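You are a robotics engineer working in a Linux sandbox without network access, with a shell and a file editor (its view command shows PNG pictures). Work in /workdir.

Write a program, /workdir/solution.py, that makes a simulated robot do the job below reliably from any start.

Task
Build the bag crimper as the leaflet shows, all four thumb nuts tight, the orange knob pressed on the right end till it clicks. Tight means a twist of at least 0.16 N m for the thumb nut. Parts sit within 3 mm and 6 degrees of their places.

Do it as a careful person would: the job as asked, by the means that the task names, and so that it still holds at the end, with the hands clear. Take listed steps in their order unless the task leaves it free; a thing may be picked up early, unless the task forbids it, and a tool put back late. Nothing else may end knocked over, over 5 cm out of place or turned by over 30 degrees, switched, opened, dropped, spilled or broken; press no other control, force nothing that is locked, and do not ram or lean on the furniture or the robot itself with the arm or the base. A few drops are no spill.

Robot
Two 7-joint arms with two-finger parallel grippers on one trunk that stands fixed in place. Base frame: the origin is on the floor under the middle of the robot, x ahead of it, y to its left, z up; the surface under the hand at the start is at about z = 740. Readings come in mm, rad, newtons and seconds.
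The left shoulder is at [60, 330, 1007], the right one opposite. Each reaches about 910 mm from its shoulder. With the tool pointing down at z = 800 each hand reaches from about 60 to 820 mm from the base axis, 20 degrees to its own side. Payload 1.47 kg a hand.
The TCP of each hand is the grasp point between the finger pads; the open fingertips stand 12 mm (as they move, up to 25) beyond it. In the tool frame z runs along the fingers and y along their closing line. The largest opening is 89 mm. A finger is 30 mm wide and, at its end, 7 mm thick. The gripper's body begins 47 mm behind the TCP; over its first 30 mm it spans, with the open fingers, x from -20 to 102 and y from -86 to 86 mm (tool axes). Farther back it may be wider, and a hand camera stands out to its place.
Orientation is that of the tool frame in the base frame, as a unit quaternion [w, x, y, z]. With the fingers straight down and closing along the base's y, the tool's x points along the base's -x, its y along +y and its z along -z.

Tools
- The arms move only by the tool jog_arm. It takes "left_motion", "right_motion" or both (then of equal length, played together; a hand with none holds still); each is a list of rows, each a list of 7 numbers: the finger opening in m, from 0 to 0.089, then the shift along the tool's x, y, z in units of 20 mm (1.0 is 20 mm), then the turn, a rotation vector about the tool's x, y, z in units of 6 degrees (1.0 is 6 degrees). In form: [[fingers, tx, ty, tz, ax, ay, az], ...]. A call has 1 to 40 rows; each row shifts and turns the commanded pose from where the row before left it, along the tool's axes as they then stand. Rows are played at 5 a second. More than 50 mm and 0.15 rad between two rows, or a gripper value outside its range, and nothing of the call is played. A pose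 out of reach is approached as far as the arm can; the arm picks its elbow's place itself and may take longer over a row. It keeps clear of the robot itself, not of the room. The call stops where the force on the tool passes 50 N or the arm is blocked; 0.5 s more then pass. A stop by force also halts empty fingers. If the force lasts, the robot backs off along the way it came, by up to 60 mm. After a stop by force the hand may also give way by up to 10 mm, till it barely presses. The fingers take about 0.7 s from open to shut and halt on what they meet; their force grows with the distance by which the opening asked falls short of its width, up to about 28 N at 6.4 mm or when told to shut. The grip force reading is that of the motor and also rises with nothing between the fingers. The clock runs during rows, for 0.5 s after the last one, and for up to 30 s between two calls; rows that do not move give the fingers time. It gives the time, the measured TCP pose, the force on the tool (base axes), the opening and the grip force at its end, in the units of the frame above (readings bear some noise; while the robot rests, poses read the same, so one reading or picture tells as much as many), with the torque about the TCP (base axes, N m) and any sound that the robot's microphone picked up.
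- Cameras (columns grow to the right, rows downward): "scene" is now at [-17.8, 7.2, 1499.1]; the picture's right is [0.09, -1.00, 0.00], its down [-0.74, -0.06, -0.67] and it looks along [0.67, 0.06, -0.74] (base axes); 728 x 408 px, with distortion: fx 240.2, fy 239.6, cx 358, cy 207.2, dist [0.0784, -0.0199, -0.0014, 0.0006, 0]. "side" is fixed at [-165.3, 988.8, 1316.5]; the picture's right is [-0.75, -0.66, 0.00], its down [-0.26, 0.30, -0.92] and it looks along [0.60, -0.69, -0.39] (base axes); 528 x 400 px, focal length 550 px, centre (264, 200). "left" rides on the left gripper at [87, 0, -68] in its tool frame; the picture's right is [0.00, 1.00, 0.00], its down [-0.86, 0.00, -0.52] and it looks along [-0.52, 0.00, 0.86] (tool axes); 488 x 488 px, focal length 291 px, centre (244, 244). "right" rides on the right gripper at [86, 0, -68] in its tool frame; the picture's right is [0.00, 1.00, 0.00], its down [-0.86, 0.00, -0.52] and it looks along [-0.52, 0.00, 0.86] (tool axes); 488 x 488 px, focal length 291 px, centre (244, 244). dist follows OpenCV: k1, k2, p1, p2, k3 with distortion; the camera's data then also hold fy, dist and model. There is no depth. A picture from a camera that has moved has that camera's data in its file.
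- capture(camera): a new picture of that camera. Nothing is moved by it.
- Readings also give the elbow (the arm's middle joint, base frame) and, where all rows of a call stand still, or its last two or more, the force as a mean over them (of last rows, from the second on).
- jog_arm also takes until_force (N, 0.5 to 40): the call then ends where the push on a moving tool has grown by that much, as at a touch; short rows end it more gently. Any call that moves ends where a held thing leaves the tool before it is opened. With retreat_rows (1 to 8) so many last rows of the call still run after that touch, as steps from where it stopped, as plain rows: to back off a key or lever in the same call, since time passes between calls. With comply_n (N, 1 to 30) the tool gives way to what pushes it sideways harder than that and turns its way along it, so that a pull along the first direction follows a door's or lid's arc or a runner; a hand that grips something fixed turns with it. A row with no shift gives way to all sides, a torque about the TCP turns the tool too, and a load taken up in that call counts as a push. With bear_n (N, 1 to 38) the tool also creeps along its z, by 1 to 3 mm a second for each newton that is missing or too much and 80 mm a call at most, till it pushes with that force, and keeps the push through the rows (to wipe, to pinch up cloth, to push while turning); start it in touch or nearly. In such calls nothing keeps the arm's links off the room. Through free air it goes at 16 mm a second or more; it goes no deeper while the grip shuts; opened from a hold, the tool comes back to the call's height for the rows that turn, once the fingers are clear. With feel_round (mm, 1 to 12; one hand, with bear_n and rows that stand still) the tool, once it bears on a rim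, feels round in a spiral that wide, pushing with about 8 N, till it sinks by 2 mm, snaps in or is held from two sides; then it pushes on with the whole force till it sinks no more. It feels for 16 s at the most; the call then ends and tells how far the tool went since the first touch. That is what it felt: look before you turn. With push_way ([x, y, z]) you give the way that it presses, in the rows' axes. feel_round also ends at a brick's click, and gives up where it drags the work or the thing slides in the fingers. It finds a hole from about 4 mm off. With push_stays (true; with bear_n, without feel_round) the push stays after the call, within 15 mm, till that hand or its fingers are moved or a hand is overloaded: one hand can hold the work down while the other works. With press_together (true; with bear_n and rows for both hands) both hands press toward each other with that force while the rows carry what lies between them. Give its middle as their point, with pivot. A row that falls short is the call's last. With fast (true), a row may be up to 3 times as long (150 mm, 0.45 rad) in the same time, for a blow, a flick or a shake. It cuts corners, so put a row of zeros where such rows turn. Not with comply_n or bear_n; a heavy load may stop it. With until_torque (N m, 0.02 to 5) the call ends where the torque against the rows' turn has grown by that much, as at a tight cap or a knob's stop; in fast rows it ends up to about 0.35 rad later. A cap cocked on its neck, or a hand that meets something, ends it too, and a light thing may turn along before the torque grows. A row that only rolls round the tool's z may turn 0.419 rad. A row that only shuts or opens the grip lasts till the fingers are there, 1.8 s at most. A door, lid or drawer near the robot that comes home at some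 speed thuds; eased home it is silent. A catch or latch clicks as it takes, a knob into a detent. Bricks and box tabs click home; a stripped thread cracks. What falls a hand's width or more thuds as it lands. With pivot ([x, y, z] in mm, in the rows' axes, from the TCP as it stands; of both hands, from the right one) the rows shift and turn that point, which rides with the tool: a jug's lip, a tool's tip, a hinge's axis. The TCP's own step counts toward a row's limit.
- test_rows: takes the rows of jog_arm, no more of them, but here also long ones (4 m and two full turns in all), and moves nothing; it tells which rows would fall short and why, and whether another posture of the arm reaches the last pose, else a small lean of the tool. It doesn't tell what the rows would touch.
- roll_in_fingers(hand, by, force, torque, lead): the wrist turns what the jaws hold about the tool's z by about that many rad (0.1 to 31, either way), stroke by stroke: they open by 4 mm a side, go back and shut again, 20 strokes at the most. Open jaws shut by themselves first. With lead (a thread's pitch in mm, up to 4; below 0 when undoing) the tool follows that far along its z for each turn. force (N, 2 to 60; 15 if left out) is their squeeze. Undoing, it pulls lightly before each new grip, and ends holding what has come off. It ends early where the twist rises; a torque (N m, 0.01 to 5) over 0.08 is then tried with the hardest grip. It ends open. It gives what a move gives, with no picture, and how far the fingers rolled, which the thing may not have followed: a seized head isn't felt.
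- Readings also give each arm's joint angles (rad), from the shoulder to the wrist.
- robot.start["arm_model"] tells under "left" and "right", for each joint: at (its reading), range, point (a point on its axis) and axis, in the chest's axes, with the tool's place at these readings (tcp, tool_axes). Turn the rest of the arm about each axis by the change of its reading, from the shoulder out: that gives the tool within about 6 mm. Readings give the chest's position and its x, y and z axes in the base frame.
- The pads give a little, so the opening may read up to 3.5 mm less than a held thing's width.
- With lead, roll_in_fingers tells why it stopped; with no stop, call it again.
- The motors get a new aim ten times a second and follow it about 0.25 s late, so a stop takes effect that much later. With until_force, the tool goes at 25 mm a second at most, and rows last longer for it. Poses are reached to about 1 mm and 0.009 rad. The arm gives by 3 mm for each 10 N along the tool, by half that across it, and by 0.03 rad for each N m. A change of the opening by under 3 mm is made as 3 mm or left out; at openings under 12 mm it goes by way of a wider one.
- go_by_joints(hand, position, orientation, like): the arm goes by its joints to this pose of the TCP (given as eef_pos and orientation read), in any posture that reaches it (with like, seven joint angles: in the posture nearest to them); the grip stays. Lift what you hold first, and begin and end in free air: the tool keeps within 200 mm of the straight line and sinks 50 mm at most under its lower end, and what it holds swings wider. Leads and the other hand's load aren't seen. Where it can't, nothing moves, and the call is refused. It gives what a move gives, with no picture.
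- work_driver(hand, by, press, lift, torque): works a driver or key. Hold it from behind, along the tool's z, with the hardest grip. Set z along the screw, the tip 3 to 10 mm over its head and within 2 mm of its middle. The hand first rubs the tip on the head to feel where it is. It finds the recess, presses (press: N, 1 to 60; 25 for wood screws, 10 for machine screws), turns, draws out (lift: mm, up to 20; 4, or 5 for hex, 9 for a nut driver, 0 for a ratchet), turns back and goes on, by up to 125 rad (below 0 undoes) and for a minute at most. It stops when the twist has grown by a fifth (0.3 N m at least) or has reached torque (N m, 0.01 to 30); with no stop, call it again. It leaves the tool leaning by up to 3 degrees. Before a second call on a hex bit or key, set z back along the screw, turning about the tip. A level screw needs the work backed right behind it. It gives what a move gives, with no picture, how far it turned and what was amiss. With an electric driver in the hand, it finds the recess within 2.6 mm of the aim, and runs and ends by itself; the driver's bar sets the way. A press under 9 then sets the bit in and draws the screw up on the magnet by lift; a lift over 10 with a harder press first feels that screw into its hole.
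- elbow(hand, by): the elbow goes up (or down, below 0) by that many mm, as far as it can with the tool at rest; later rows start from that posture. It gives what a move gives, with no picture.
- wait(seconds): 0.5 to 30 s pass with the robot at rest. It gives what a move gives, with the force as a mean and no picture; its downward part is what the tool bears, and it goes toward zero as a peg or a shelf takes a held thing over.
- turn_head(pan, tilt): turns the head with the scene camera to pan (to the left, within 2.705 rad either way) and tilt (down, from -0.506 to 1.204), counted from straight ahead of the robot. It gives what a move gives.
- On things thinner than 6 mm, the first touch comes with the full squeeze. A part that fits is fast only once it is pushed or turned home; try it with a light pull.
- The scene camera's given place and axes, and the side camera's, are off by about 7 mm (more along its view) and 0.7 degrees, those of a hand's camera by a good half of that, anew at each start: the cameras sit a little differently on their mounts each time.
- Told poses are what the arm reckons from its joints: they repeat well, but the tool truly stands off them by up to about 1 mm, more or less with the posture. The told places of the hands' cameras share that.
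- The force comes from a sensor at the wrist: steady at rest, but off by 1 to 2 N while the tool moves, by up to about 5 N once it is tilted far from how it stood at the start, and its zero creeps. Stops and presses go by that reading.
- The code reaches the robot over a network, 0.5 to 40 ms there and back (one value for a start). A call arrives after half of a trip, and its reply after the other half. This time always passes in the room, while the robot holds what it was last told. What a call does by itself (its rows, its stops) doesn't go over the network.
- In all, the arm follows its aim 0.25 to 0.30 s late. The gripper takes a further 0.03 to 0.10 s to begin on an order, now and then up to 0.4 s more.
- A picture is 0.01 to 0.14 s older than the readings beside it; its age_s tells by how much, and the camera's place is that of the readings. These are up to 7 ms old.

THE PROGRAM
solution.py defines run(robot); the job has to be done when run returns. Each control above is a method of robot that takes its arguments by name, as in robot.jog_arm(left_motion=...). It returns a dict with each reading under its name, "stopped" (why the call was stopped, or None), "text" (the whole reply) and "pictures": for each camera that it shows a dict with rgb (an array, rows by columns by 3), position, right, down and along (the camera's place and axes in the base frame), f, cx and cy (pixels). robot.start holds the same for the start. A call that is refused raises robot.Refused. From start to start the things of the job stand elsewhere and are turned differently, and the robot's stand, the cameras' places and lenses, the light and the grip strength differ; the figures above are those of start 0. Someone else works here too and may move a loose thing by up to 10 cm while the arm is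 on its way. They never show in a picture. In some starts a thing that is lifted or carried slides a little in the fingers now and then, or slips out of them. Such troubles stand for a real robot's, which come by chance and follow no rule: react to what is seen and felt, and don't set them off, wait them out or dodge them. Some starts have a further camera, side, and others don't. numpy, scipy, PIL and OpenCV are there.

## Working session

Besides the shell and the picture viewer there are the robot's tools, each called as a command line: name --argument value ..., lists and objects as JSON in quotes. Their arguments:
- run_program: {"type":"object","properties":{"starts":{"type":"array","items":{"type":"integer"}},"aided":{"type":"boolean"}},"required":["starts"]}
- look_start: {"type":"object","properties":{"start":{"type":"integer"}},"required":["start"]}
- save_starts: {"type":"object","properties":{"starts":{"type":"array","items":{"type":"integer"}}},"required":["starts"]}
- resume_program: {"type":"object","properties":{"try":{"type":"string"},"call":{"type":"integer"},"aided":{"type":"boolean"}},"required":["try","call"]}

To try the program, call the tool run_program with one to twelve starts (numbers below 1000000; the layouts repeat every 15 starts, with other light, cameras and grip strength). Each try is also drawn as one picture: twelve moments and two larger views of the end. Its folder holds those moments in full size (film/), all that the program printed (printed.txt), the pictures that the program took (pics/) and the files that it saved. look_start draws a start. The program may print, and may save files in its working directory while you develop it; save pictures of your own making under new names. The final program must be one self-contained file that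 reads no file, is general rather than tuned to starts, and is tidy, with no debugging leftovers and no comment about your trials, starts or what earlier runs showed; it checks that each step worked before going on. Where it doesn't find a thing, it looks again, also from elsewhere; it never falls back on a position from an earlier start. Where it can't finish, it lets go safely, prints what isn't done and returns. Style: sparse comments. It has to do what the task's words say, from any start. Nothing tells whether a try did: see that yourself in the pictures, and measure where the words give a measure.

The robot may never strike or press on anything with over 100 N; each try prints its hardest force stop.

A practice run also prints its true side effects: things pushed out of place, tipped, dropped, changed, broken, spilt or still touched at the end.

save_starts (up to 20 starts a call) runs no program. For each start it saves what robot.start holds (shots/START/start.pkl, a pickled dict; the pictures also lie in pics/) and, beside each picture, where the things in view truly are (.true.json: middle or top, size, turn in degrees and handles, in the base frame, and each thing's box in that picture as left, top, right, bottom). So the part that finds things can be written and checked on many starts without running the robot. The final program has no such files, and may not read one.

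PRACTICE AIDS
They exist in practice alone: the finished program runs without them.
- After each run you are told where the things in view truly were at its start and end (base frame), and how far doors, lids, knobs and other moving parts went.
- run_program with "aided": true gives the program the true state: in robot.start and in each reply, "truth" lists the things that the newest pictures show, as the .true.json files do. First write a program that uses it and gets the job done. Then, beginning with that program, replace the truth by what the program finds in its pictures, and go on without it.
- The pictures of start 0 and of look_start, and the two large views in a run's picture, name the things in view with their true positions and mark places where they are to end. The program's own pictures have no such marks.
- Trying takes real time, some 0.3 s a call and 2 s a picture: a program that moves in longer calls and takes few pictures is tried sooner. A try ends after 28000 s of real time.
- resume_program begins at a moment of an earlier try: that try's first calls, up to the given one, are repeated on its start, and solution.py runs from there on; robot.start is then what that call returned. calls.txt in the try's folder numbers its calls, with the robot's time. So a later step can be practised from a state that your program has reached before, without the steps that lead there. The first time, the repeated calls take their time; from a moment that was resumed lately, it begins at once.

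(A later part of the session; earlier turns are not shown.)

run_program --starts '[45,46,49,51,53,54,55,56,58,59]' --aided true

```text
start 45: the program ran to its end; ended at 1821 s after 1009 calls; force stops 0; side effects: press nut3 was dropped, not set down; press drive was dropped, not set down; press feed was dropped, not set down; press nut0 was dropped, not set down; press mid0 was dropped, not set down; picture: runs/020_start45/film.png
truly, at the start (base frame, mm): crimper base middle [685.0, -80.0, 810.0], turned -98.0 degrees; feed block middle [549.0, -2.0, 762.0], turned -98.0 degrees; lower bearing middle [470.0, 409.0, 755.0], turned -165.0 degrees; lower bearing middle [857.0, 167.0, 755.0], turned 85.0 degrees; double bearing middle [735.0, 111.0, 755.0], turned 21.0 degrees; double bearing middle [556.0, 231.0, 755.0], turned -116.0 degrees; bearing cover middle [546.0, 424.0, 749.0], turned 37.0 degrees; bearing cover middle [652.0, 408.0, 749.0], turned 2.0 degrees; long axle roller middle [686.0, -281.0, 764.0], turned -89.0 degrees; pink roller middle [699.0, -343.0, 764.0], turned -89.0 degrees; spring sleeve middle [490.0, 306.0, 750.0], turned 78.0 degrees; spring sleeve middle [647.0, 97.0, 750.0], turned 158.0 degrees; spring sleeve middle [680.0, 147.0, 750.0], turned -114.0 degrees; spring sleeve middle [505.0, 107.0, 750.0], turned -149.0 degrees; crimper bridge middle [857.0, -489.0, 747.0], turned -13.0 degrees; thumb nut middle [631.0, 191.0, 748.0], turned -11.0 degrees
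truly, at the end (base frame, mm): crimper base middle [511.0, -42.0, 810.0], turned -97.0 degrees; feed block middle [488.0, -39.0, 780.0], turned -97.0 degrees; lower bearing middle [543.0, 40.0, 773.0], turned -97.0 degrees; lower bearing middle [523.0, -129.0, 773.0], turned 83.0 degrees; double bearing middle [523.0, -129.0, 803.0], turned 83.0 degrees; double bearing middle [543.0, 40.0, 803.0], turned -97.0 degrees; bearing cover middle [543.0, 40.0, 827.0], turned 83.0 degrees; bearing cover middle [523.0, -129.0, 827.0], turned -97.0 degrees; long axle roller middle [532.0, -55.0, 787.0], turned -7.0 degrees; pink roller middle [533.0, -46.0, 817.0], turned -7.0 degrees; spring sleeve middle [571.0, 37.0, 846.0], turned 31.0 degrees; spring sleeve middle [516.0, 44.0, 846.0], turned 134.0 degrees; spring sleeve middle [551.0, -133.0, 846.0], turned -138.0 degrees; spring sleeve middle [494.0, -126.0, 846.0], turned 176.0 degrees; crimper bridge middle [533.0, -44.0, 863.0], turned 83.0 degrees; thumb nut middle [571.0, 36.0, 879.0], turned 113.0 degrees
[1007]    base fit 0.8 1192 [511.3 -41.2 739.7] [-0.12 -0.11] -96.98
[1007] The crimper is built.
[1009] END sim 1821.0 real 4980 cpu 162

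start 46: the program ran to its end; ended at 1205 s after 625 calls; force stops 0; side effects: none; picture: runs/020_start46/film.png
truly, at the start (base frame, mm): crimper base middle [680.0, -117.0, 810.0], turned -78.0 degrees; feed block middle [509.0, -83.0, 762.0], turned -83.0 degrees; lower bearing middle [404.0, -94.0, 755.0], turned -134.0 degrees; lower bearing middle [883.0, 234.0, 755.0], turned 3.0 degrees; double bearing middle [694.0, 139.0, 755.0], turned -41.0 degrees; double bearing middle [559.0, 112.0, 755.0], turned 10.0 degrees; bearing cover middle [497.0, 356.0, 749.0], turned -81.0 degrees; bearing cover middle [331.0, 138.0, 749.0], turned 62.0 degrees; long axle roller middle [596.0, -307.0, 764.0], turned -89.0 degrees; pink roller middle [609.0, -369.0, 764.0], turned -89.0 degrees; spring sleeve middle [432.0, -3.0, 750.0], turned 127.0 degrees; spring sleeve middle [560.0, 222.0, 750.0], turned -140.0 degrees; spring sleeve middle [476.0, 218.0, 750.0], turned -17.0 degrees; spring sleeve middle [565.0, 350.0, 750.0], turned -98.0 degrees; crimper bridge middle [611.0, -553.0, 747.0], turned 2.0 degrees; thumb nut middle [616.0, 185.0, 748.0], turned -54.0 degrees
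truly, at the end (base frame, mm): crimper base middle [542.0, -12.0, 810.0], turned -100.0 degrees; feed block middle [521.0, -8.0, 780.0], turned -100.0 degrees; lower bearing middle [580.0, 69.0, 773.0], turned -100.0 degrees; lower bearing middle [549.0, -99.0, 773.0], turned -100.0 degrees; double bearing middle [549.0, -99.0, 803.0], turned -100.0 degrees; double bearing middle [580.0, 69.0, 803.0], turned 80.0 degrees; bearing cover middle [550.0, -99.0, 827.0], turned -100.0 degrees; bearing cover middle [580.0, 69.0, 827.0], turned 80.0 degrees; long axle roller middle [563.0, -25.0, 787.0], turned -10.0 degrees; pink roller middle [565.0, -15.0, 817.0], turned -10.0 degrees; spring sleeve middle [522.0, -95.0, 846.0], turned 84.0 degrees; spring sleeve middle [577.0, -105.0, 846.0], turned -155.0 degrees; spring sleeve middle [607.0, 64.0, 846.0], turned -27.0 degrees; spring sleeve middle [552.0, 74.0, 846.0], turned -125.0 degrees; crimper bridge middle [564.0, -15.0, 863.0], turned 80.0 degrees; thumb nut middle [607.0, 63.0, 879.0], turned 7.0 degrees
[623]    base fit 0.77 1200 [544.4 -11.4 741. ] [-0.01 -0.33] -100.32
[623] The crimper is built.
[625] END sim 1205.1 real 3919 cpu 94

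start 49: the program ran to its end; ended at 1776 s after 1155 calls; force stops 0; side effects: none; picture: runs/020_start49/film.png
truly, at the start (base frame, mm): crimper base middle [699.0, -116.0, 810.0], turned -96.0 degrees; feed block middle [509.0, -224.0, 762.0], turned -122.0 degrees; lower bearing middle [442.0, 319.0, 755.0], turned 53.0 degrees; lower bearing middle [914.0, 173.0, 755.0], turned -3.0 degrees; double bearing middle [666.0, 356.0, 755.0], turned 70.0 degrees; double bearing middle [704.0, 74.0, 755.0], turned -128.0 degrees; bearing cover middle [611.0, 140.0, 749.0], turned 159.0 degrees; bearing cover middle [783.0, 56.0, 749.0], turned 33.0 degrees; long axle roller middle [703.0, -296.0, 764.0], turned -89.0 degrees; pink roller middle [716.0, -357.0, 764.0], turned -89.0 degrees; spring sleeve middle [427.0, -49.0, 750.0], turned -179.0 degrees; spring sleeve middle [510.0, 343.0, 750.0], turned 86.0 degrees; spring sleeve middle [756.0, 197.0, 750.0], turned 131.0 degrees; spring sleeve middle [534.0, 11.0, 750.0], turned -122.0 degrees; crimper bridge middle [709.0, -580.0, 747.0], turned 53.0 degrees; thumb nut middle [606.0, 247.0, 748.0], turned 118.0 degrees
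truly, at the end (base frame, mm): crimper base middle [530.0, 14.0, 810.0], turned -71.0 degrees; feed block middle [509.0, 7.0, 780.0], turned -72.0 degrees; lower bearing middle [524.0, 102.0, 773.0], turned 109.0 degrees; lower bearing middle [578.0, -60.0, 773.0], turned -71.0 degrees; double bearing middle [523.0, 101.0, 803.0], turned 109.0 degrees; double bearing middle [578.0, -60.0, 803.0], turned -71.0 degrees; bearing cover middle [523.0, 102.0, 827.0], turned 109.0 degrees; bearing cover middle [578.0, -60.0, 827.0], turned 109.0 degrees; long axle roller middle [555.0, 10.0, 787.0], turned 19.0 degrees; pink roller middle [551.0, 20.0, 817.0], turned 19.0 degrees; spring sleeve middle [551.0, -69.0, 846.0], turned -141.0 degrees; spring sleeve middle [551.0, 111.0, 846.0], turned 60.0 degrees; spring sleeve middle [605.0, -51.0, 846.0], turned 107.0 degrees; spring sleeve middle [498.0, 93.0, 846.0], turned -138.0 degrees; crimper bridge middle [557.0, 64.0, 837.0], turned 128.0 degrees; thumb nut middle [606.0, 247.0, 748.0], turned 118.0 degrees
[1154] no bridge was found
[1154] Stopped, since no bridge was found. Not done: bridge at 0, 22; thumb nut at -85, 50; thumb nut at -85,
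[1155] END sim 1775.8 real 2878 cpu 224

start 51: the program ran to its end; ended at 1556 s after 1014 calls; force stops 0; side effects: none; picture: runs/020_start51/film.png
truly, at the start (base frame, mm): crimper base middle [682.0, -127.0, 810.0], turned -91.0 degrees; feed block middle [531.0, -158.0, 762.0], turned 100.0 degrees; lower bearing middle [562.0, 20.0, 755.0], turned 148.0 degrees; lower bearing middle [697.0, 156.0, 755.0], turned -14.0 degrees; double bearing middle [708.0, 51.0, 755.0], turned 50.0 degrees; double bearing middle [610.0, 106.0, 755.0], turned -80.0 degrees; bearing cover middle [589.0, 410.0, 749.0], turned 172.0 degrees; bearing cover middle [373.0, 255.0, 749.0], turned 114.0 degrees; long axle roller middle [610.0, -305.0, 764.0], turned -80.0 degrees; pink roller middle [632.0, -364.0, 764.0], turned -80.0 degrees; spring sleeve middle [470.0, 227.0, 750.0], turned -75.0 degrees; spring sleeve middle [636.0, 29.0, 750.0], turned 114.0 degrees; spring sleeve middle [501.0, -22.0, 750.0], turned -17.0 degrees; spring sleeve middle [552.0, 203.0, 750.0], turned 6.0 degrees; crimper bridge middle [655.0, -530.0, 747.0], turned -106.0 degrees; thumb nut middle [569.0, 255.0, 748.0], turned -97.0 degrees
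truly, at the end (base frame, mm): crimper base middle [470.0, -60.0, 810.0], turned -79.0 degrees; feed block middle [448.0, -65.0, 780.0], turned 101.0 degrees; lower bearing middle [475.0, 27.0, 773.0], turned 102.0 degrees; lower bearing middle [509.0, -139.0, 773.0], turned 101.0 degrees; double bearing middle [475.0, 27.0, 803.0], turned 101.0 degrees; double bearing middle [509.0, -140.0, 803.0], turned -79.0 degrees; bearing cover middle [509.0, -139.0, 827.0], turned 101.0 degrees; bearing cover middle [475.0, 28.0, 827.0], turned 102.0 degrees; long axle roller middle [495.0, -68.0, 787.0], turned 12.0 degrees; pink roller middle [492.0, -57.0, 817.0], turned 11.0 degrees; spring sleeve middle [481.0, -145.0, 846.0], turned -43.0 degrees; spring sleeve middle [535.0, -134.0, 846.0], turned 78.0 degrees; spring sleeve middle [448.0, 21.0, 846.0], turned -41.0 degrees; spring sleeve middle [503.0, 34.0, 846.0], turned -9.0 degrees; crimper bridge middle [495.0, -27.0, 842.0], turned 105.0 degrees; thumb nut middle [569.0, 255.0, 748.0], turned -97.0 degrees
[1013] no bridge was found
[1013] Stopped, since no bridge was found. Not done: bridge at 0, 22; thumb nut at -85, 50; thumb nut at -85,
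[1014] END sim 1555.9 real 2548 cpu 180

start 53: the program ran to its end; ended at 1528 s after 816 calls; force stops 0; side effects: none; picture: runs/020_start53/film.png
truly, at the start (base frame, mm): crimper base middle [694.0, -91.0, 810.0], turned -89.0 degrees; feed block middle [712.0, 146.0, 762.0], turned -89.0 degrees; lower bearing middle [577.0, 67.0, 755.0], turned 69.0 degrees; lower bearing middle [363.0, 207.0, 755.0], turned -87.0 degrees; double bearing middle [632.0, 245.0, 755.0], turned 160.0 degrees; double bearing middle [516.0, 409.0, 755.0], turned -86.0 degrees; bearing cover middle [860.0, 291.0, 749.0], turned 97.0 degrees; bearing cover middle [503.0, 136.0, 749.0], turned 178.0 degrees; long axle roller middle [671.0, -264.0, 764.0], turned -78.0 degrees; pink roller middle [696.0, -322.0, 764.0], turned -78.0 degrees; spring sleeve middle [821.0, 183.0, 750.0], turned -119.0 degrees; spring sleeve middle [797.0, 329.0, 750.0], turned 83.0 degrees; spring sleeve middle [500.0, 337.0, 750.0], turned -11.0 degrees; spring sleeve middle [695.0, 422.0, 750.0], turned -58.0 degrees; crimper bridge middle [763.0, -489.0, 747.0], turned -168.0 degrees; thumb nut middle [740.0, 304.0, 748.0], turned -94.0 degrees
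truly, at the end (base frame, mm): crimper base middle [502.0, -40.0, 810.0], turned -83.0 degrees; feed block middle [480.0, -43.0, 780.0], turned -83.0 degrees; lower bearing middle [514.0, 47.0, 773.0], turned 97.0 degrees; lower bearing middle [534.0, -122.0, 773.0], turned -83.0 degrees; double bearing middle [534.0, -122.0, 803.0], turned 97.0 degrees; double bearing middle [514.0, 47.0, 803.0], turned -83.0 degrees; bearing cover middle [534.0, -122.0, 827.0], turned 97.0 degrees; bearing cover middle [514.0, 47.0, 827.0], turned 97.0 degrees; long axle roller middle [525.0, -47.0, 787.0], turned 7.0 degrees; pink roller middle [524.0, -39.0, 817.0], turned 7.0 degrees; spring sleeve middle [562.0, -119.0, 846.0], turned -153.0 degrees; spring sleeve middle [485.0, 43.0, 846.0], turned 59.0 degrees; spring sleeve middle [541.0, 50.0, 846.0], turned -38.0 degrees; spring sleeve middle [506.0, -126.0, 846.0], turned -124.0 degrees; crimper bridge middle [523.0, -38.0, 863.0], turned -83.0 degrees; thumb nut middle [506.0, -125.0, 879.0], turned -59.0 degrees
[814]    base fit 0.73 1197 [502.7 -39.9 739.8] [-0.08 -0.3 ] -83.32
[814] The crimper is built.
[816] END sim 1528.0 real 5188 cpu 142

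start 54: the program ran to its end; ended at 1238 s after 664 calls; force stops 0; side effects: none; picture: runs/020_start54/film.png
truly, at the start (base frame, mm): crimper base middle [626.0, -41.0, 810.0], turned -82.0 degrees; feed block middle [371.0, -272.0, 762.0], turned -11.0 degrees; lower bearing middle [428.0, -84.0, 755.0], turned -80.0 degrees; lower bearing middle [466.0, 106.0, 755.0], turned -124.0 degrees; double bearing middle [455.0, 295.0, 755.0], turned 176.0 degrees; double bearing middle [555.0, 132.0, 755.0], turned -175.0 degrees; bearing cover middle [538.0, 353.0, 749.0], turned 110.0 degrees; bearing cover middle [623.0, 426.0, 749.0], turned -172.0 degrees; long axle roller middle [636.0, -278.0, 764.0], turned -97.0 degrees; pink roller middle [640.0, -341.0, 764.0], turned -97.0 degrees; spring sleeve middle [448.0, 187.0, 750.0], turned 91.0 degrees; spring sleeve middle [410.0, -41.0, 750.0], turned 96.0 degrees; spring sleeve middle [492.0, 413.0, 750.0], turned 40.0 degrees; spring sleeve middle [733.0, 431.0, 750.0], turned -10.0 degrees; crimper bridge middle [834.0, -492.0, 747.0], turned 66.0 degrees; thumb nut middle [656.0, 147.0, 748.0], turned -119.0 degrees
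truly, at the end (base frame, mm): crimper base middle [498.0, -41.0, 810.0], turned -100.0 degrees; feed block middle [477.0, -37.0, 780.0], turned 80.0 degrees; lower bearing middle [535.0, 39.0, 773.0], turned -100.0 degrees; lower bearing middle [506.0, -129.0, 773.0], turned -100.0 degrees; double bearing middle [507.0, -129.0, 803.0], turned -100.0 degrees; double bearing middle [535.0, 39.0, 803.0], turned 80.0 degrees; bearing cover middle [535.0, 39.0, 827.0], turned 80.0 degrees; bearing cover middle [506.0, -129.0, 827.0], turned 80.0 degrees; long axle roller middle [519.0, -55.0, 787.0], turned -10.0 degrees; pink roller middle [520.0, -46.0, 817.0], turned -9.0 degrees; spring sleeve middle [479.0, -125.0, 846.0], turned -49.0 degrees; spring sleeve middle [562.0, 35.0, 846.0], turned 117.0 degrees; spring sleeve middle [507.0, 44.0, 846.0], turned -14.0 degrees; spring sleeve middle [534.0, -134.0, 846.0], turned -60.0 degrees; crimper bridge middle [521.0, -46.0, 863.0], turned 80.0 degrees; thumb nut middle [478.0, -124.0, 879.0], turned -7.0 degrees
[662]    base fit 0.8 1179 [498.1 -41.1 740.5] [0.04 0.1 ] -99.46
[662] The crimper is built.
[664] END sim 1237.8 real 3988 cpu 76

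start 55: the program ran to its end; ended at 2255 s after 1229 calls; force stops 0; side effects: none; picture: runs/020_start55/film.png
truly, at the start (base frame, mm): crimper base middle [642.0, -245.0, 810.0], turned -101.0 degrees; feed block middle [545.0, 16.0, 762.0], turned -108.0 degrees; lower bearing middle [575.0, -90.0, 755.0], turned -98.0 degrees; lower bearing middle [409.0, -130.0, 755.0], turned 50.0 degrees; double bearing middle [587.0, 215.0, 755.0], turned -163.0 degrees; double bearing middle [807.0, 103.0, 755.0], turned 82.0 degrees; bearing cover middle [511.0, 195.0, 749.0], turned 164.0 degrees; bearing cover middle [894.0, 91.0, 749.0], turned 176.0 degrees; long axle roller middle [608.0, -419.0, 764.0], turned -88.0 degrees; pink roller middle [622.0, -481.0, 764.0], turned -88.0 degrees; spring sleeve middle [723.0, 155.0, 750.0], turned -89.0 degrees; spring sleeve middle [560.0, 130.0, 750.0], turned 38.0 degrees; spring sleeve middle [409.0, -47.0, 750.0], turned -126.0 degrees; spring sleeve middle [633.0, -12.0, 750.0], turned 107.0 degrees; crimper bridge middle [606.0, -648.0, 747.0], turned 37.0 degrees; thumb nut middle [641.0, 103.0, 748.0], turned -88.0 degrees
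truly, at the end (base frame, mm): crimper base middle [521.0, 0.0, 810.0], turned -84.0 degrees; feed block middle [499.0, -3.0, 780.0], turned 95.0 degrees; lower bearing middle [535.0, 86.0, 773.0], turned -84.0 degrees; lower bearing middle [551.0, -83.0, 773.0], turned -84.0 degrees; double bearing middle [535.0, 86.0, 803.0], turned -84.0 degrees; double bearing middle [551.0, -83.0, 803.0], turned 96.0 degrees; bearing cover middle [535.0, 87.0, 827.0], turned -84.0 degrees; bearing cover middle [551.0, -82.0, 827.0], turned 95.0 degrees; long axle roller middle [545.0, -12.0, 787.0], turned 5.0 degrees; pink roller middle [543.0, 3.0, 817.0], turned 5.0 degrees; spring sleeve middle [723.0, 155.0, 750.0], turned -89.0 degrees; spring sleeve middle [631.0, 156.0, 750.0], turned 38.0 degrees; spring sleeve middle [528.0, 175.0, 750.0], turned -173.0 degrees; spring sleeve middle [551.0, 93.0, 846.0], turned 99.0 degrees; crimper bridge middle [606.0, -648.0, 747.0], turned 37.0 degrees; thumb nut middle [641.0, 103.0, 748.0], turned -88.0 degrees
[1223]    load 0.85 0.85 change [-0.  0.  0.] [-0.  -0.1  0. ] open 16.3
[1223]  set down spring sleeve [525. 176. 750.] [ 0. -0.  1.] slant 1
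[1229] END sim 2255.1 real 4805 cpu 306

start 56: the program ran to its end; ended at 1028 s after 581 calls; force stops 0; side effects: press nut2 is still touched; picture: runs/020_start56/film.png
truly, at the start (base frame, mm): crimper base middle [636.0, -138.0, 810.0], turned 84.0 degrees; feed block middle [420.0, -97.0, 762.0], turned -143.0 degrees; lower bearing middle [440.0, -6.0, 755.0], turned 98.0 degrees; lower bearing middle [755.0, 12.0, 755.0], turned 177.0 degrees; double bearing middle [490.0, 328.0, 755.0], turned 138.0 degrees; double bearing middle [709.0, 301.0, 755.0], turned 162.0 degrees; bearing cover middle [586.0, 282.0, 749.0], turned -129.0 degrees; bearing cover middle [612.0, 148.0, 749.0], turned 85.0 degrees; long axle roller middle [601.0, -319.0, 764.0], turned -104.0 degrees; pink roller middle [599.0, -383.0, 764.0], turned -104.0 degrees; spring sleeve middle [393.0, 135.0, 750.0], turned -144.0 degrees; spring sleeve middle [509.0, 240.0, 750.0], turned -89.0 degrees; spring sleeve middle [499.0, 108.0, 750.0], turned 27.0 degrees; spring sleeve middle [768.0, 224.0, 750.0], turned -150.0 degrees; crimper bridge middle [824.0, -510.0, 747.0], turned 147.0 degrees; thumb nut middle [708.0, 97.0, 748.0], turned -56.0 degrees
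truly, at the end (base frame, mm): crimper base middle [567.0, -39.0, 810.0], turned 74.0 degrees; feed block middle [588.0, -45.0, 780.0], turned -106.0 degrees; lower bearing middle [568.0, 49.0, 773.0], turned -106.0 degrees; lower bearing middle [522.0, -114.0, 773.0], turned 74.0 degrees; double bearing middle [522.0, -114.0, 803.0], turned 75.0 degrees; double bearing middle [569.0, 49.0, 803.0], turned 73.0 degrees; bearing cover middle [522.0, -115.0, 827.0], turned -106.0 degrees; bearing cover middle [569.0, 49.0, 827.0], turned 75.0 degrees; long axle roller middle [548.0, -22.0, 787.0], turned 164.0 degrees; pink roller middle [545.0, -34.0, 817.0], turned -16.0 degrees; spring sleeve middle [495.0, -107.0, 846.0], turned -160.0 degrees; spring sleeve middle [596.0, 41.0, 846.0], turned -8.0 degrees; spring sleeve middle [549.0, -122.0, 846.0], turned -4.0 degrees; spring sleeve middle [542.0, 56.0, 846.0], turned -166.0 degrees; crimper bridge middle [546.0, -32.0, 863.0], turned -106.0 degrees; thumb nut middle [549.0, -122.0, 879.0], turned -150.0 degrees


[581] END sim 1028.3 real 2536 cpu 83

start 58: the program ran to its end; ended at 935 s after 544 calls; force stops 0; side effects: none; picture: runs/020_start58/film.png
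truly, at the start (base frame, mm): crimper base middle [652.0, -134.0, 810.0], turned -97.0 degrees; feed block middle [454.0, -46.0, 762.0], turned 163.0 degrees; lower bearing middle [380.0, 274.0, 755.0], turned 2.0 degrees; lower bearing middle [392.0, 74.0, 755.0], turned -13.0 degrees; double bearing middle [562.0, 76.0, 755.0], turned -149.0 degrees; double bearing middle [664.0, 128.0, 755.0], turned 1.0 degrees; bearing cover middle [836.0, 199.0, 749.0], turned 94.0 degrees; bearing cover middle [478.0, 145.0, 749.0], turned -51.0 degrees; long axle roller middle [640.0, -308.0, 764.0], turned -98.0 degrees; pink roller middle [643.0, -371.0, 764.0], turned -98.0 degrees; spring sleeve middle [630.0, 15.0, 750.0], turned -66.0 degrees; spring sleeve middle [543.0, 197.0, 750.0], turned 105.0 degrees; spring sleeve middle [741.0, 121.0, 750.0], turned -51.0 degrees; spring sleeve middle [628.0, 373.0, 750.0], turned -47.0 degrees; crimper bridge middle [718.0, -569.0, 747.0], turned -103.0 degrees; thumb nut middle [588.0, 219.0, 748.0], turned 23.0 degrees
truly, at the end (base frame, mm): crimper base middle [433.0, -104.0, 810.0], turned -111.0 degrees; feed block middle [412.0, -96.0, 780.0], turned 69.0 degrees; lower bearing middle [485.0, -33.0, 773.0], turned 69.0 degrees; lower bearing middle [423.0, -192.0, 773.0], turned 69.0 degrees; double bearing middle [423.0, -192.0, 803.0], turned -111.0 degrees; double bearing middle [484.0, -33.0, 803.0], turned 69.0 degrees; bearing cover middle [423.0, -191.0, 827.0], turned -110.0 degrees; bearing cover middle [484.0, -33.0, 827.0], turned -111.0 degrees; long axle roller middle [449.0, -125.0, 787.0], turned -21.0 degrees; pink roller middle [453.0, -113.0, 817.0], turned -21.0 degrees; spring sleeve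 middle [449.0, -202.0, 846.0], turned -82.0 degrees; spring sleeve middle [511.0, -42.0, 846.0], turned 79.0 degrees; spring sleeve middle [397.0, -182.0, 846.0], turned 175.0 degrees; spring sleeve middle [458.0, -22.0, 846.0], turned -83.0 degrees; crimper bridge middle [453.0, -111.0, 863.0], turned 69.0 degrees; thumb nut middle [487.0, -29.0, 878.0], turned 92.0 degrees
[542] the fingers met something on the base
[542] Stopped, since the fingers met something on the base. Not done: thumb nut at -85, 50; thumb nut at -85,
[544] END sim 934.9 real 1944 cpu 84

start 59: the program ran to its end; ended at 3494 s after 1751 calls; force stops 0; side effects: press nut1 on the floor; picture: runs/020_start59/film.png
truly, at the start (base frame, mm): crimper base middle [659.0, -206.0, 810.0], turned -90.0 degrees; feed block middle [507.0, -267.0, 762.0], turned 96.0 degrees; lower bearing middle [414.0, -318.0, 755.0], turned 139.0 degrees; lower bearing middle [795.0, 92.0, 755.0], turned -169.0 degrees; double bearing middle [564.0, 146.0, 755.0], turned -119.0 degrees; double bearing middle [765.0, -174.0, 755.0], turned -1.0 degrees; bearing cover middle [450.0, -148.0, 749.0], turned -104.0 degrees; bearing cover middle [300.0, -88.0, 749.0], turned -61.0 degrees; long axle roller middle [562.0, -424.0, 764.0], turned -71.0 degrees; pink roller middle [594.0, -479.0, 764.0], turned -71.0 degrees; spring sleeve middle [530.0, -162.0, 750.0], turned -133.0 degrees; spring sleeve middle [656.0, -45.0, 750.0], turned 21.0 degrees; spring sleeve middle [488.0, -91.0, 750.0], turned -2.0 degrees; spring sleeve middle [597.0, 64.0, 750.0], turned -67.0 degrees; crimper bridge middle [709.0, -652.0, 747.0], turned -98.0 degrees; thumb nut middle [673.0, 48.0, 748.0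], turned -126.0 degrees
truly, at the end (base frame, mm): crimper base middle [514.0, -9.0, 810.0], turned -76.0 degrees; feed block middle [492.0, -14.0, 780.0], turned 104.0 degrees; lower bearing middle [515.0, 79.0, 773.0], turned 104.0 degrees; lower bearing middle [556.0, -86.0, 773.0], turned -76.0 degrees; double bearing middle [515.0, 79.0, 803.0], turned -76.0 degrees; double bearing middle [557.0, -86.0, 803.0], turned -76.0 degrees; bearing cover middle [515.0, 79.0, 827.0], turned -76.0 degrees; bearing cover middle [557.0, -86.0, 827.0], turned -76.0 degrees; long axle roller middle [539.0, -15.0, 787.0], turned 14.0 degrees; pink roller middle [536.0, -4.0, 817.0], turned 14.0 degrees; spring sleeve middle [583.0, -79.0, 846.0], turned 4.0 degrees; spring sleeve middle [542.0, 86.0, 846.0], turned 50.0 degrees; spring sleeve middle [487.0, 73.0, 846.0], turned 19.0 degrees; spring sleeve middle [528.0, -92.0, 846.0], turned -9.0 degrees; crimper bridge middle [535.0, -3.0, 863.0], turned 104.0 degrees; thumb nut middle [542.0, 86.0, 879.0], turned -50.0 degrees
[1750] the thumb nut could not be picked up
[1750] Stopped, since the thumb nut could not be picked up. Not done: thumb nut at 85, -6; knob at 120, 22
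[1751] END sim 3494.3 real 6366 cpu 920
```

```bash
cd /workdir; tail -22 runs/020_start56/dev.txt | cut -c1-170; for s in 45 46 53 54; do echo "== $s"; grep -E "^\[[0-9]+\] [a-z]|SLIP|stuck|lost|maybe|refused|DROP|   found" runs/020_start$s/dev.txt | grep -vE "mount|table|leaflet|^\[(18|22)\]|for practice" | cut -c1-105 | head -40; done
```

```text
  File "solution.py", line 1336, in move_one
    if take and self.take(take):
                ~~~~~~~~~^^^^^^
  File "solution.py", line 1222, in take
    self.notice([arm.look()], thing)
    ~~~~~~~~~~~^^^^^^^^^^^^^^^^^^^^^
  File "solution.py", line 1179, in notice
    self.discover(views, KINDS)
    ~~~~~~~~~~~~~^^^^^^^^^^^^^^
  File "solution.py", line 1132, in discover
    matches += self.on_base(views, kind)
               ~~~~~~~~~~~~^^^^^^^^^^^^^
  File "solution.py", line 1149, in on_base
    matches += detect(kind, views, others, kind.rests, apply(support.pose, corners * 1.3), top)
               ~~~~~~^^^^^^^^^^^^^^^^^^^^^^^^^^^^^^^^^^^^^^^^^^^^^^^^^^^^^^^^^^^^^^^^^^^^^^^^^^
  File "solution.py", line 586, in detect
    mask = view.mask(kind.colour) * cv2.fillConvexPoly(np.zeros(view.image.shape[:2], np.uint8), area, 1)
                                    ~~~~~~~~~~~~~~~~~~^^^^^^^^^^^^^^^^^^^^^^^^^^^^^^^^^^^^^^^^^^^^^^^^^^^
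cv2.error: OpenCV(4.12.0) /io/opencv/modules/imgproc/src/drawing.cpp:2404: error: (-215:Assertion failed) points.checkVector(2, CV_32S) >= 0 in function 'fillConvexPoly'


[581] END sim 1028.3 real 2536 cpu 83
== 45
[119]    DROP long axle roller at 0, 22 [  5. -20. 200.]
[123]    found long axle roller [304. -39. 755.] -109 [-0. -0.  1.] 0.9
[173]    DROP double bearing at 85, 22 [ 65.  -6. 202.]
[205]    found double bearing [402. -98. 749.] 13 [0. 1. 0.] 0.81
[211]    SLIP jog_arm [392. -99. 929.] 0.0 stopped in row 10 (right hand): the held thing left the tool; 
[211] the double bearing slipped out
[242]    found double bearing [398. -53. 749.] 162 [-0.  1.  0.] 0.82
[315] the double bearing could not be picked up
[390] the double bearing could not be picked up
[465] the double bearing could not be picked up
[474]    SLIP jog_arm [341. -40. 859.] 0.0 stopped in row 8 (left hand): the held thing left the tool; th
[474] the double bearing slipped out
[478]    found double bearing [331. -24. 749.] 33 [ 0.  1. -0.] 0.92
[560]    DROP feed block at 0, -22 [-16. -56. 211.]
[564]    found feed block [459. -19. 781.] 84 [0. 0. 1.] 0.92
[660]    SLIP jog_arm [ 856. -490.  866.] 0.0 stopped in row 8 (right hand): the held thing left the tool
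[660] the bridge slipped out
[664]    found bridge [ 858. -488.  747.] 168 [-0. -0.  1.] 0.93
[700]    DROP thumb nut at -85, 50 [-47.  66. 196.]
[704]    found thumb nut [582.  -0. 769.] 0 [ 0. -0.  1.] 0.97
[820]    DROP thumb nut at 85, 50 [104.  52. 196.]
[824]    found thumb nut [ 554. -473.  753.] -53 [ 0.  1. -0.] 0.8
[886]    lost thumb nut [ 554. -473.  753.] 0
[914]    found thumb nut [ 602. -519.  754.] -45 [0. 1. 0.] 0.91
[934] the thumb nut could not be picked up
== 46
[76]    DROP lower bearing at -85, 22 [-50.  -5. 201.]
[80]    found lower bearing [559.  56. 773.] 156 [ 0. -0.  1.] 0.99
[176]    DROP double bearing at 85, 22 [104. -29. 201.]
[180]    found double bearing [ 499. -108.  773.] 170 [-0. -0.  1.] 0.92
[215]    DROP pink roller at 0, 22 [ 34. -24. 200.]
[219]    lost spring sleeve [432.  -4. 750.] 0
[246]    found pink roller [379. 108. 764.] 28 [-0.  0.  1.] 0.8
[246]    found spring sleeve [374. 143. 750.] 0 [-0. -0.  1.] 0.95
[303]    DROP bearing cover at 85, 22 [ 95.  27. 194.]
[307]    found bearing cover [ 454. -274.  749.] 144 [0. 0. 1.] 0.97
[346]    DROP spring sleeve at -85, 50 [-130.   91.  195.]
[350]    found spring sleeve [655. 101. 750.] 0 [-0.  0.  1.] 0.94
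== 53
[64]    DROP lower bearing at -85, 22 [-135.  -22.  201.]
[68]    found lower bearing [390.  68. 749.] 11 [ 0.  1. -0.] 0.98
[293]    DROP spring sleeve at -85, -6 [-111.   21.  196.]
[297]    found spring sleeve [477. 191. 749.] 168 [0. 1. 0.] 0.91
[446]    DROP thumb nut at -85, -6 [-111.  -14.  196.]
[459]    found thumb nut [825.  38. 754.] -95 [-0.  1. -0.] 0.93
[559]    stuck thumb nut [825.  38. 754.] [-0.  1. -0.] 1
[565]    stuck thumb nut [823.  47. 754.] [-0.  1. -0.] 2
[565] the thumb nut cannot be reached
[596]    found thumb nut [564. 104. 753.] -90 [-0.  1.  0.] 0.88
[634]    DROP thumb nut at 85, -6 [127. -26. 196.]
[638]    found thumb nut [ 547. -266.  750.] 0 [-0. -0.  1.] 0.95
[697]    DROP knob at 120, 22 [127. -11. 207.]
[701]    maybe knob [ 503. -176.  770.] 0 [0. 0. 1.] 0.72
[708]    lost knob [ 503. -176.  770.] 0.54
[735]    found knob [ 496. -183.  760.] 105 [-0.  1.  0.] 0.88
[771] the knob did not click
== 54
[92]    DROP lower bearing at 85, 22 [ 64. -22. 200.]
[96]    found lower bearing [ 466. -102.  774.] 170 [-0. -0.  1.] 0.99
[148]    DROP double bearing at -85, 22 [-77. -26. 200.]
[152]    found double bearing [448.  17. 768.] 13 [ 0.  1. -0.] 0.99
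[282]    DROP spring sleeve at -85, 50 [-79.  67. 194.]
[286]    found spring sleeve [624.  17. 749.] 78 [-0.  1.  0.] 0.92
[365]    DROP spring sleeve at 85, -6 [ 40.   9. 195.]
[369]    found spring sleeve [295. -60. 749.] 36 [ 0.  1. -0.] 0.93
[508]    DROP thumb nut at 85, 50 [133.  10. 194.]
[512]    found thumb nut [ 369. -111.  746.] 0 [-0. -0. -1.] 0.86
```

```bash
cd /workdir && for s in 49 51 55 56 58 59; do echo "== $s"; grep -E "^\[[0-9]+\] [a-z]|SLIP|stuck|lost|maybe|refused|DROP|   found" runs/020_start$s/dev.txt | grep -vE "mount|table|leaflet|^\[(18|22)\]|for practice" | cut -c1-95 | head -34; done
```

```text
== 49
[119]    DROP lower bearing at 85, 22 [108. -15. 202.]
[123]    found lower bearing [549. -94. 773.] 17 [0. 0. 1.] 0.98
[198] the double bearing at -85, 22 does not sit right
[237] the double bearing at -85, 22 does not sit right
[273]    SLIP jog_arm [703.  75. 875.] 0.0 stopped in row 8 (left hand): the held thing left th
[273] the double bearing slipped out
[277]    found double bearing [697.  65. 755.] 142 [-0.  0.  1.] 0.96
[283]    SLIP jog_arm [697.  65. 823.] 0.0 stopped in row 6 (left hand): the held thing left th
[283] the double bearing slipped out
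[287]    found double bearing [697.  66. 755.] 142 [-0. -0.  1.] 0.99
[406]    DROP spring sleeve at -85, -6 [-94.  45. 197.]
[410]    found spring sleeve [547. 252. 749.] -18 [0. 1. 0.] 0.95
[474]    DROP spring sleeve at 85, -6 [ 76. -43. 196.]
[504]    found spring sleeve [ 435. -305.  749.] -108 [-0.  1.  0.] 0.99
[513]    swing refused
[543]    SLIP go_by_joints [623.  10. 956.] 0.0 stopped (right hand): the held thing left the t
[543] the bridge slipped out
[546]    found bridge [649.  22. 747.] 114 [-0. -0.  1.] 0.84
[566]    DROP bridge at 0, 22 [-21.   8. 192.]
[650] no bridge was found
[734] no bridge was found
[818] no bridge was found
[902] no bridge was found
[986] no bridge was found
[1070] no bridge was found
[1154] no bridge was found
== 51
[97] the lower bearing is not between the pads
[101]    lost lower bearing [463. 131. 755.] 0
[101]    found lower bearing [494. 178. 755.] 48 [ 0. -0.  1.] 0.97
[124]    DROP lower bearing at 85, 22 [ 90.  -1. 201.]
[156]    found lower bearing [ 545. -279.  749.] -153 [-0.  1. -0.] 0.98
[218]    DROP double bearing at -85, 22 [-124.   84.  200.]
[222]    found double bearing [548.  94. 749.] 3 [ 0.  1. -0.] 0.88
[245]    swing refused
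[253]    lost spring sleeve [526.  90. 750.] 0
[253]    maybe spring sleeve [521. 118. 750.] 0 [0. 0. 1.] 0.72
[337]    DROP spring sleeve at -85, 50 [-84.  96. 195.]
[341]    found spring sleeve [547.  42. 750.] 0 [-0.  0.  1.] 0.81
[423]    DROP bridge at 0, 22 [-32.   7. 192.]
[509] no bridge was found
[593] no bridge was found
[677] no bridge was found
[761] no bridge was found
[845] no bridge was found
[929] no bridge was found
[1013] no bridge was found
== 55
[50]    lost thumb nut [765. -63. 750.] 0.33
[50]    found thumb nut [770. -64. 751.] 0 [-0. -0.  1.] 0.94
[123]    SLIP jog_arm [ 410. -130.  909.] 0.0 stopped in row 9 (right hand): the held thing lef
[123] the lower bearing slipped out
[127]    found lower bearing [ 389. -141.  749.] -47 [-0.  1. -0.] 0.81
[163]    DROP long axle roller at 0, 22 [-20.  15. 199.]
[167]    found long axle roller [545.   5. 774.] -90 [ 0. -0.  1.] 0.9
[251]    DROP pink roller at 0, 22 [-23.  18. 201.]
[283]    found pink roller [509.  46. 772.] 101 [0. 0. 1.] 0.83
[283]    stuck pink roller [509.  46. 772.] [0. 0. 1.] 1
[290]    lost pink roller [509.  46. 772.] 0.33
[318]    found pink roller [543.   0. 824.] -86 [ 0. -0.  1.] 0.83
[377] the bearing cover is not between the pads
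[381]    stuck bearing cover [911.  91. 749.] [-0. -0.  1.] 1
[384]    lost bearing cover [911.  91. 749.] 0.56
[384]    found bearing cover [893.  92. 749.] 86 [ 0. -0.  1.] 0.83
[392]    swing refused
[420]    DROP feed block at 0, -22 [ 52. -25. 212.]
[452]    found feed block [428. -79. 760.] 74 [ 0.  1. -0.] 0.98
[454]    lost feed block [428. -79. 760.] 0
[481]    found feed block [428. -78. 760.] 74 [0. 1. 0.] 0.99
[484]    lost feed block [428. -78. 760.] 0.41
[512]    found feed block [429. -76. 760.] -106 [-0.  1. -0.] 0.96
[514]    lost feed block [429. -76. 760.] 0.47
[541]    found feed block [428. -78. 760.] 74 [0. 1. 0.] 0.99
[543]    lost feed block [428. -78. 760.] 0
[570]    found feed block [429. -78. 760.] -106 [-0.  1. -0.] 1.0
[573]    lost feed block [429. -78. 760.] 0
[601]    found feed block [430. -72. 760.] -106 [-0.  1. -0.] 0.95
[613] the feed block could not be picked up
[622]    lost feed block [ 592. -251.  760.] 0
[649]    found feed block [ 593. -252.  760.] 180 [-0.  1. -0.] 1.0
[651]    lost feed block [ 593. -252.  760.] 0
[678]    found feed block [ 593. -253.  760.] 180 [-0.  1. -0.] 1.0
== 56
[61]    DROP lower bearing at -85, 22 [-116.   42.  200.]
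[65]    found lower bearing [ 481. -176.  749.] -28 [-0.  1. -0.] 0.95
[269]    DROP spring sleeve at -85, -6 [-60.   2. 197.]
[345]    found spring sleeve [ 783. -117.  749.] -101 [-0.  1. -0.] 0.97
[376]    DROP spring sleeve at 85, -6 [136.   5. 195.]
[380]    found spring sleeve [599.  93. 750.] 0 [ 0. -0.  1.] 0.99
[451] jog_arm was refused: refused: row 1 steps farther than a row can; nothing moved
[455]    maybe thumb nut [ 405. -132.  754.] -163 [-0.  1. -0.] 0.73
[490]    lost thumb nut [600. 197. 750.] 0
[497]    DROP thumb nut at -85, -6 [-91.  12. 197.]
[501]    found thumb nut [ 517. -209.  750.] 0 [ 0. -0.  1.] 0.85
[511]    lost thumb nut [ 405. -132.  754.] 0
[511]    maybe thumb nut [ 527. -458.  754.] 66 [-0.  1.  0.] 0.72
[567]    DROP thumb nut at 85, 50 [ 74.  83. 195.]
== 58
[111]    DROP double bearing at -85, 22 [-51. -12. 200.]
[115]    maybe double bearing [404. -23. 768.] 93 [-0.  1. -0.] 0.7
[118]    lost double bearing [404. -23. 768.] 0
[164]    found double bearing [402. -22. 766.] 94 [ 0.  1. -0.] 0.88
[166]    lost double bearing [402. -22. 766.] 0
[193]    found double bearing [403. -23. 766.] 94 [ 0.  1. -0.] 0.82
[196]    lost double bearing [403. -23. 766.] 0
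[224]    lost thumb nut [668. 265. 750.] 0.56
[224]    found double bearing [402. -23. 766.] 94 [ 0.  1. -0.] 0.82
[224]    maybe thumb nut [589. 218. 750.] 0 [0. 0. 1.] 0.8
[316]    DROP bearing cover at 85, 22 [ 95.  28. 195.]
[320]    maybe bearing cover [ 365. -373.  749.] 137 [-0.  0.  1.] 0.79
[417]    DROP spring sleeve at 85, -6 [ 62.  -2. 196.]
[421]    maybe spring sleeve [ 424. -122.  811.] 0 [ 0. -0.  1.] 0.75
[485]    DROP thumb nut at -85, 50 [-88.  24. 195.]
[494] the fingers met something on the base
[498]    found thumb nut [487. -30. 880.] 0 [0. 0. 1.] 0.93
[502] the fingers met something on the base
[510] the fingers met something on the base
[518] the fingers met something on the base
[526] the fingers met something on the base
[534] the fingers met something on the base
[542] the fingers met something on the base
== 59
[64] the spring sleeve is not between the pads
[68]    lost spring sleeve [595.  64. 750.] 0
[68]    found spring sleeve [519.  24. 750.] 0 [-0.  0.  1.] 0.99
[317]    DROP spring sleeve at -85, -6 [-74.   2. 195.]
[321]    found spring sleeve [425. 189. 749.] 152 [0. 1. 0.] 1.0
[344]    DROP spring sleeve at 85, 50 [114.  29. 195.]
[405]    found spring sleeve [780. -98. 749.] -169 [ 0.  1. -0.] 0.88
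[448]    DROP spring sleeve at 85, -6 [111. -49. 196.]
[452]    found spring sleeve [ 510. -324.  749.] 174 [-0.  1.  0.] 0.85
[526]    SLIP go_by_joints [527. 114. 957.] 0.0 stopped (left hand): the held thing left the to
[526] the thumb nut slipped out
[538]    maybe thumb nut [577. 113. 771.] 150 [ 0.  1. -0.] 0.74
[635]    SLIP jog_arm [688. 177. 785.] 20.3 None
[635] the thumb nut slipped out
[639]    found thumb nut [689. 185. 745.] 0 [-0.  0. -1.] 0.9
[641]    lost thumb nut [577. 113. 771.] 0
[641]    found thumb nut [528.  98. 771.] 16 [-0.  1.  0.] 0.82
[717]    stuck thumb nut [528.  98. 771.] [-0.  1.  0.] 1
[723]    lost thumb nut [528.  98. 771.] 0
[723]    maybe thumb nut [596. -42. 772.] -71 [0. 1. 0.] 0.68
[726]    lost thumb nut [596. -42. 772.] 0.47
[753]    found thumb nut [759. 337. 753.] -3 [ 0.  1. -0.] 0.88
[802]    swing refused
[808] the thumb nut could not be picked up
[844]    DROP thumb nut at 85, -6 [ 60.  47. 196.]
[883]    maybe thumb nut [575. 120. 772.] 77 [ 0.  1. -0.] 0.68
[886]    lost thumb nut [575. 120. 772.] 0
[914]    maybe thumb nut [442. -21. 772.] 105 [0. 1. 0.] 0.72
[917]    lost thumb nut [442. -21. 772.] 0
[945]    found thumb nut [475.  91. 772.] 13 [-0.  1.  0.] 0.8
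[947]    lost thumb nut [475.  91. 772.] 0.3
[974]    maybe thumb nut [602. -79. 772.] -99 [0. 1. 0.] 0.74
[974]    stuck thumb nut [602. -79. 772.] [0. 1. 0.] 1
[980]    lost thumb nut [602. -79. 772.] 0.56
```

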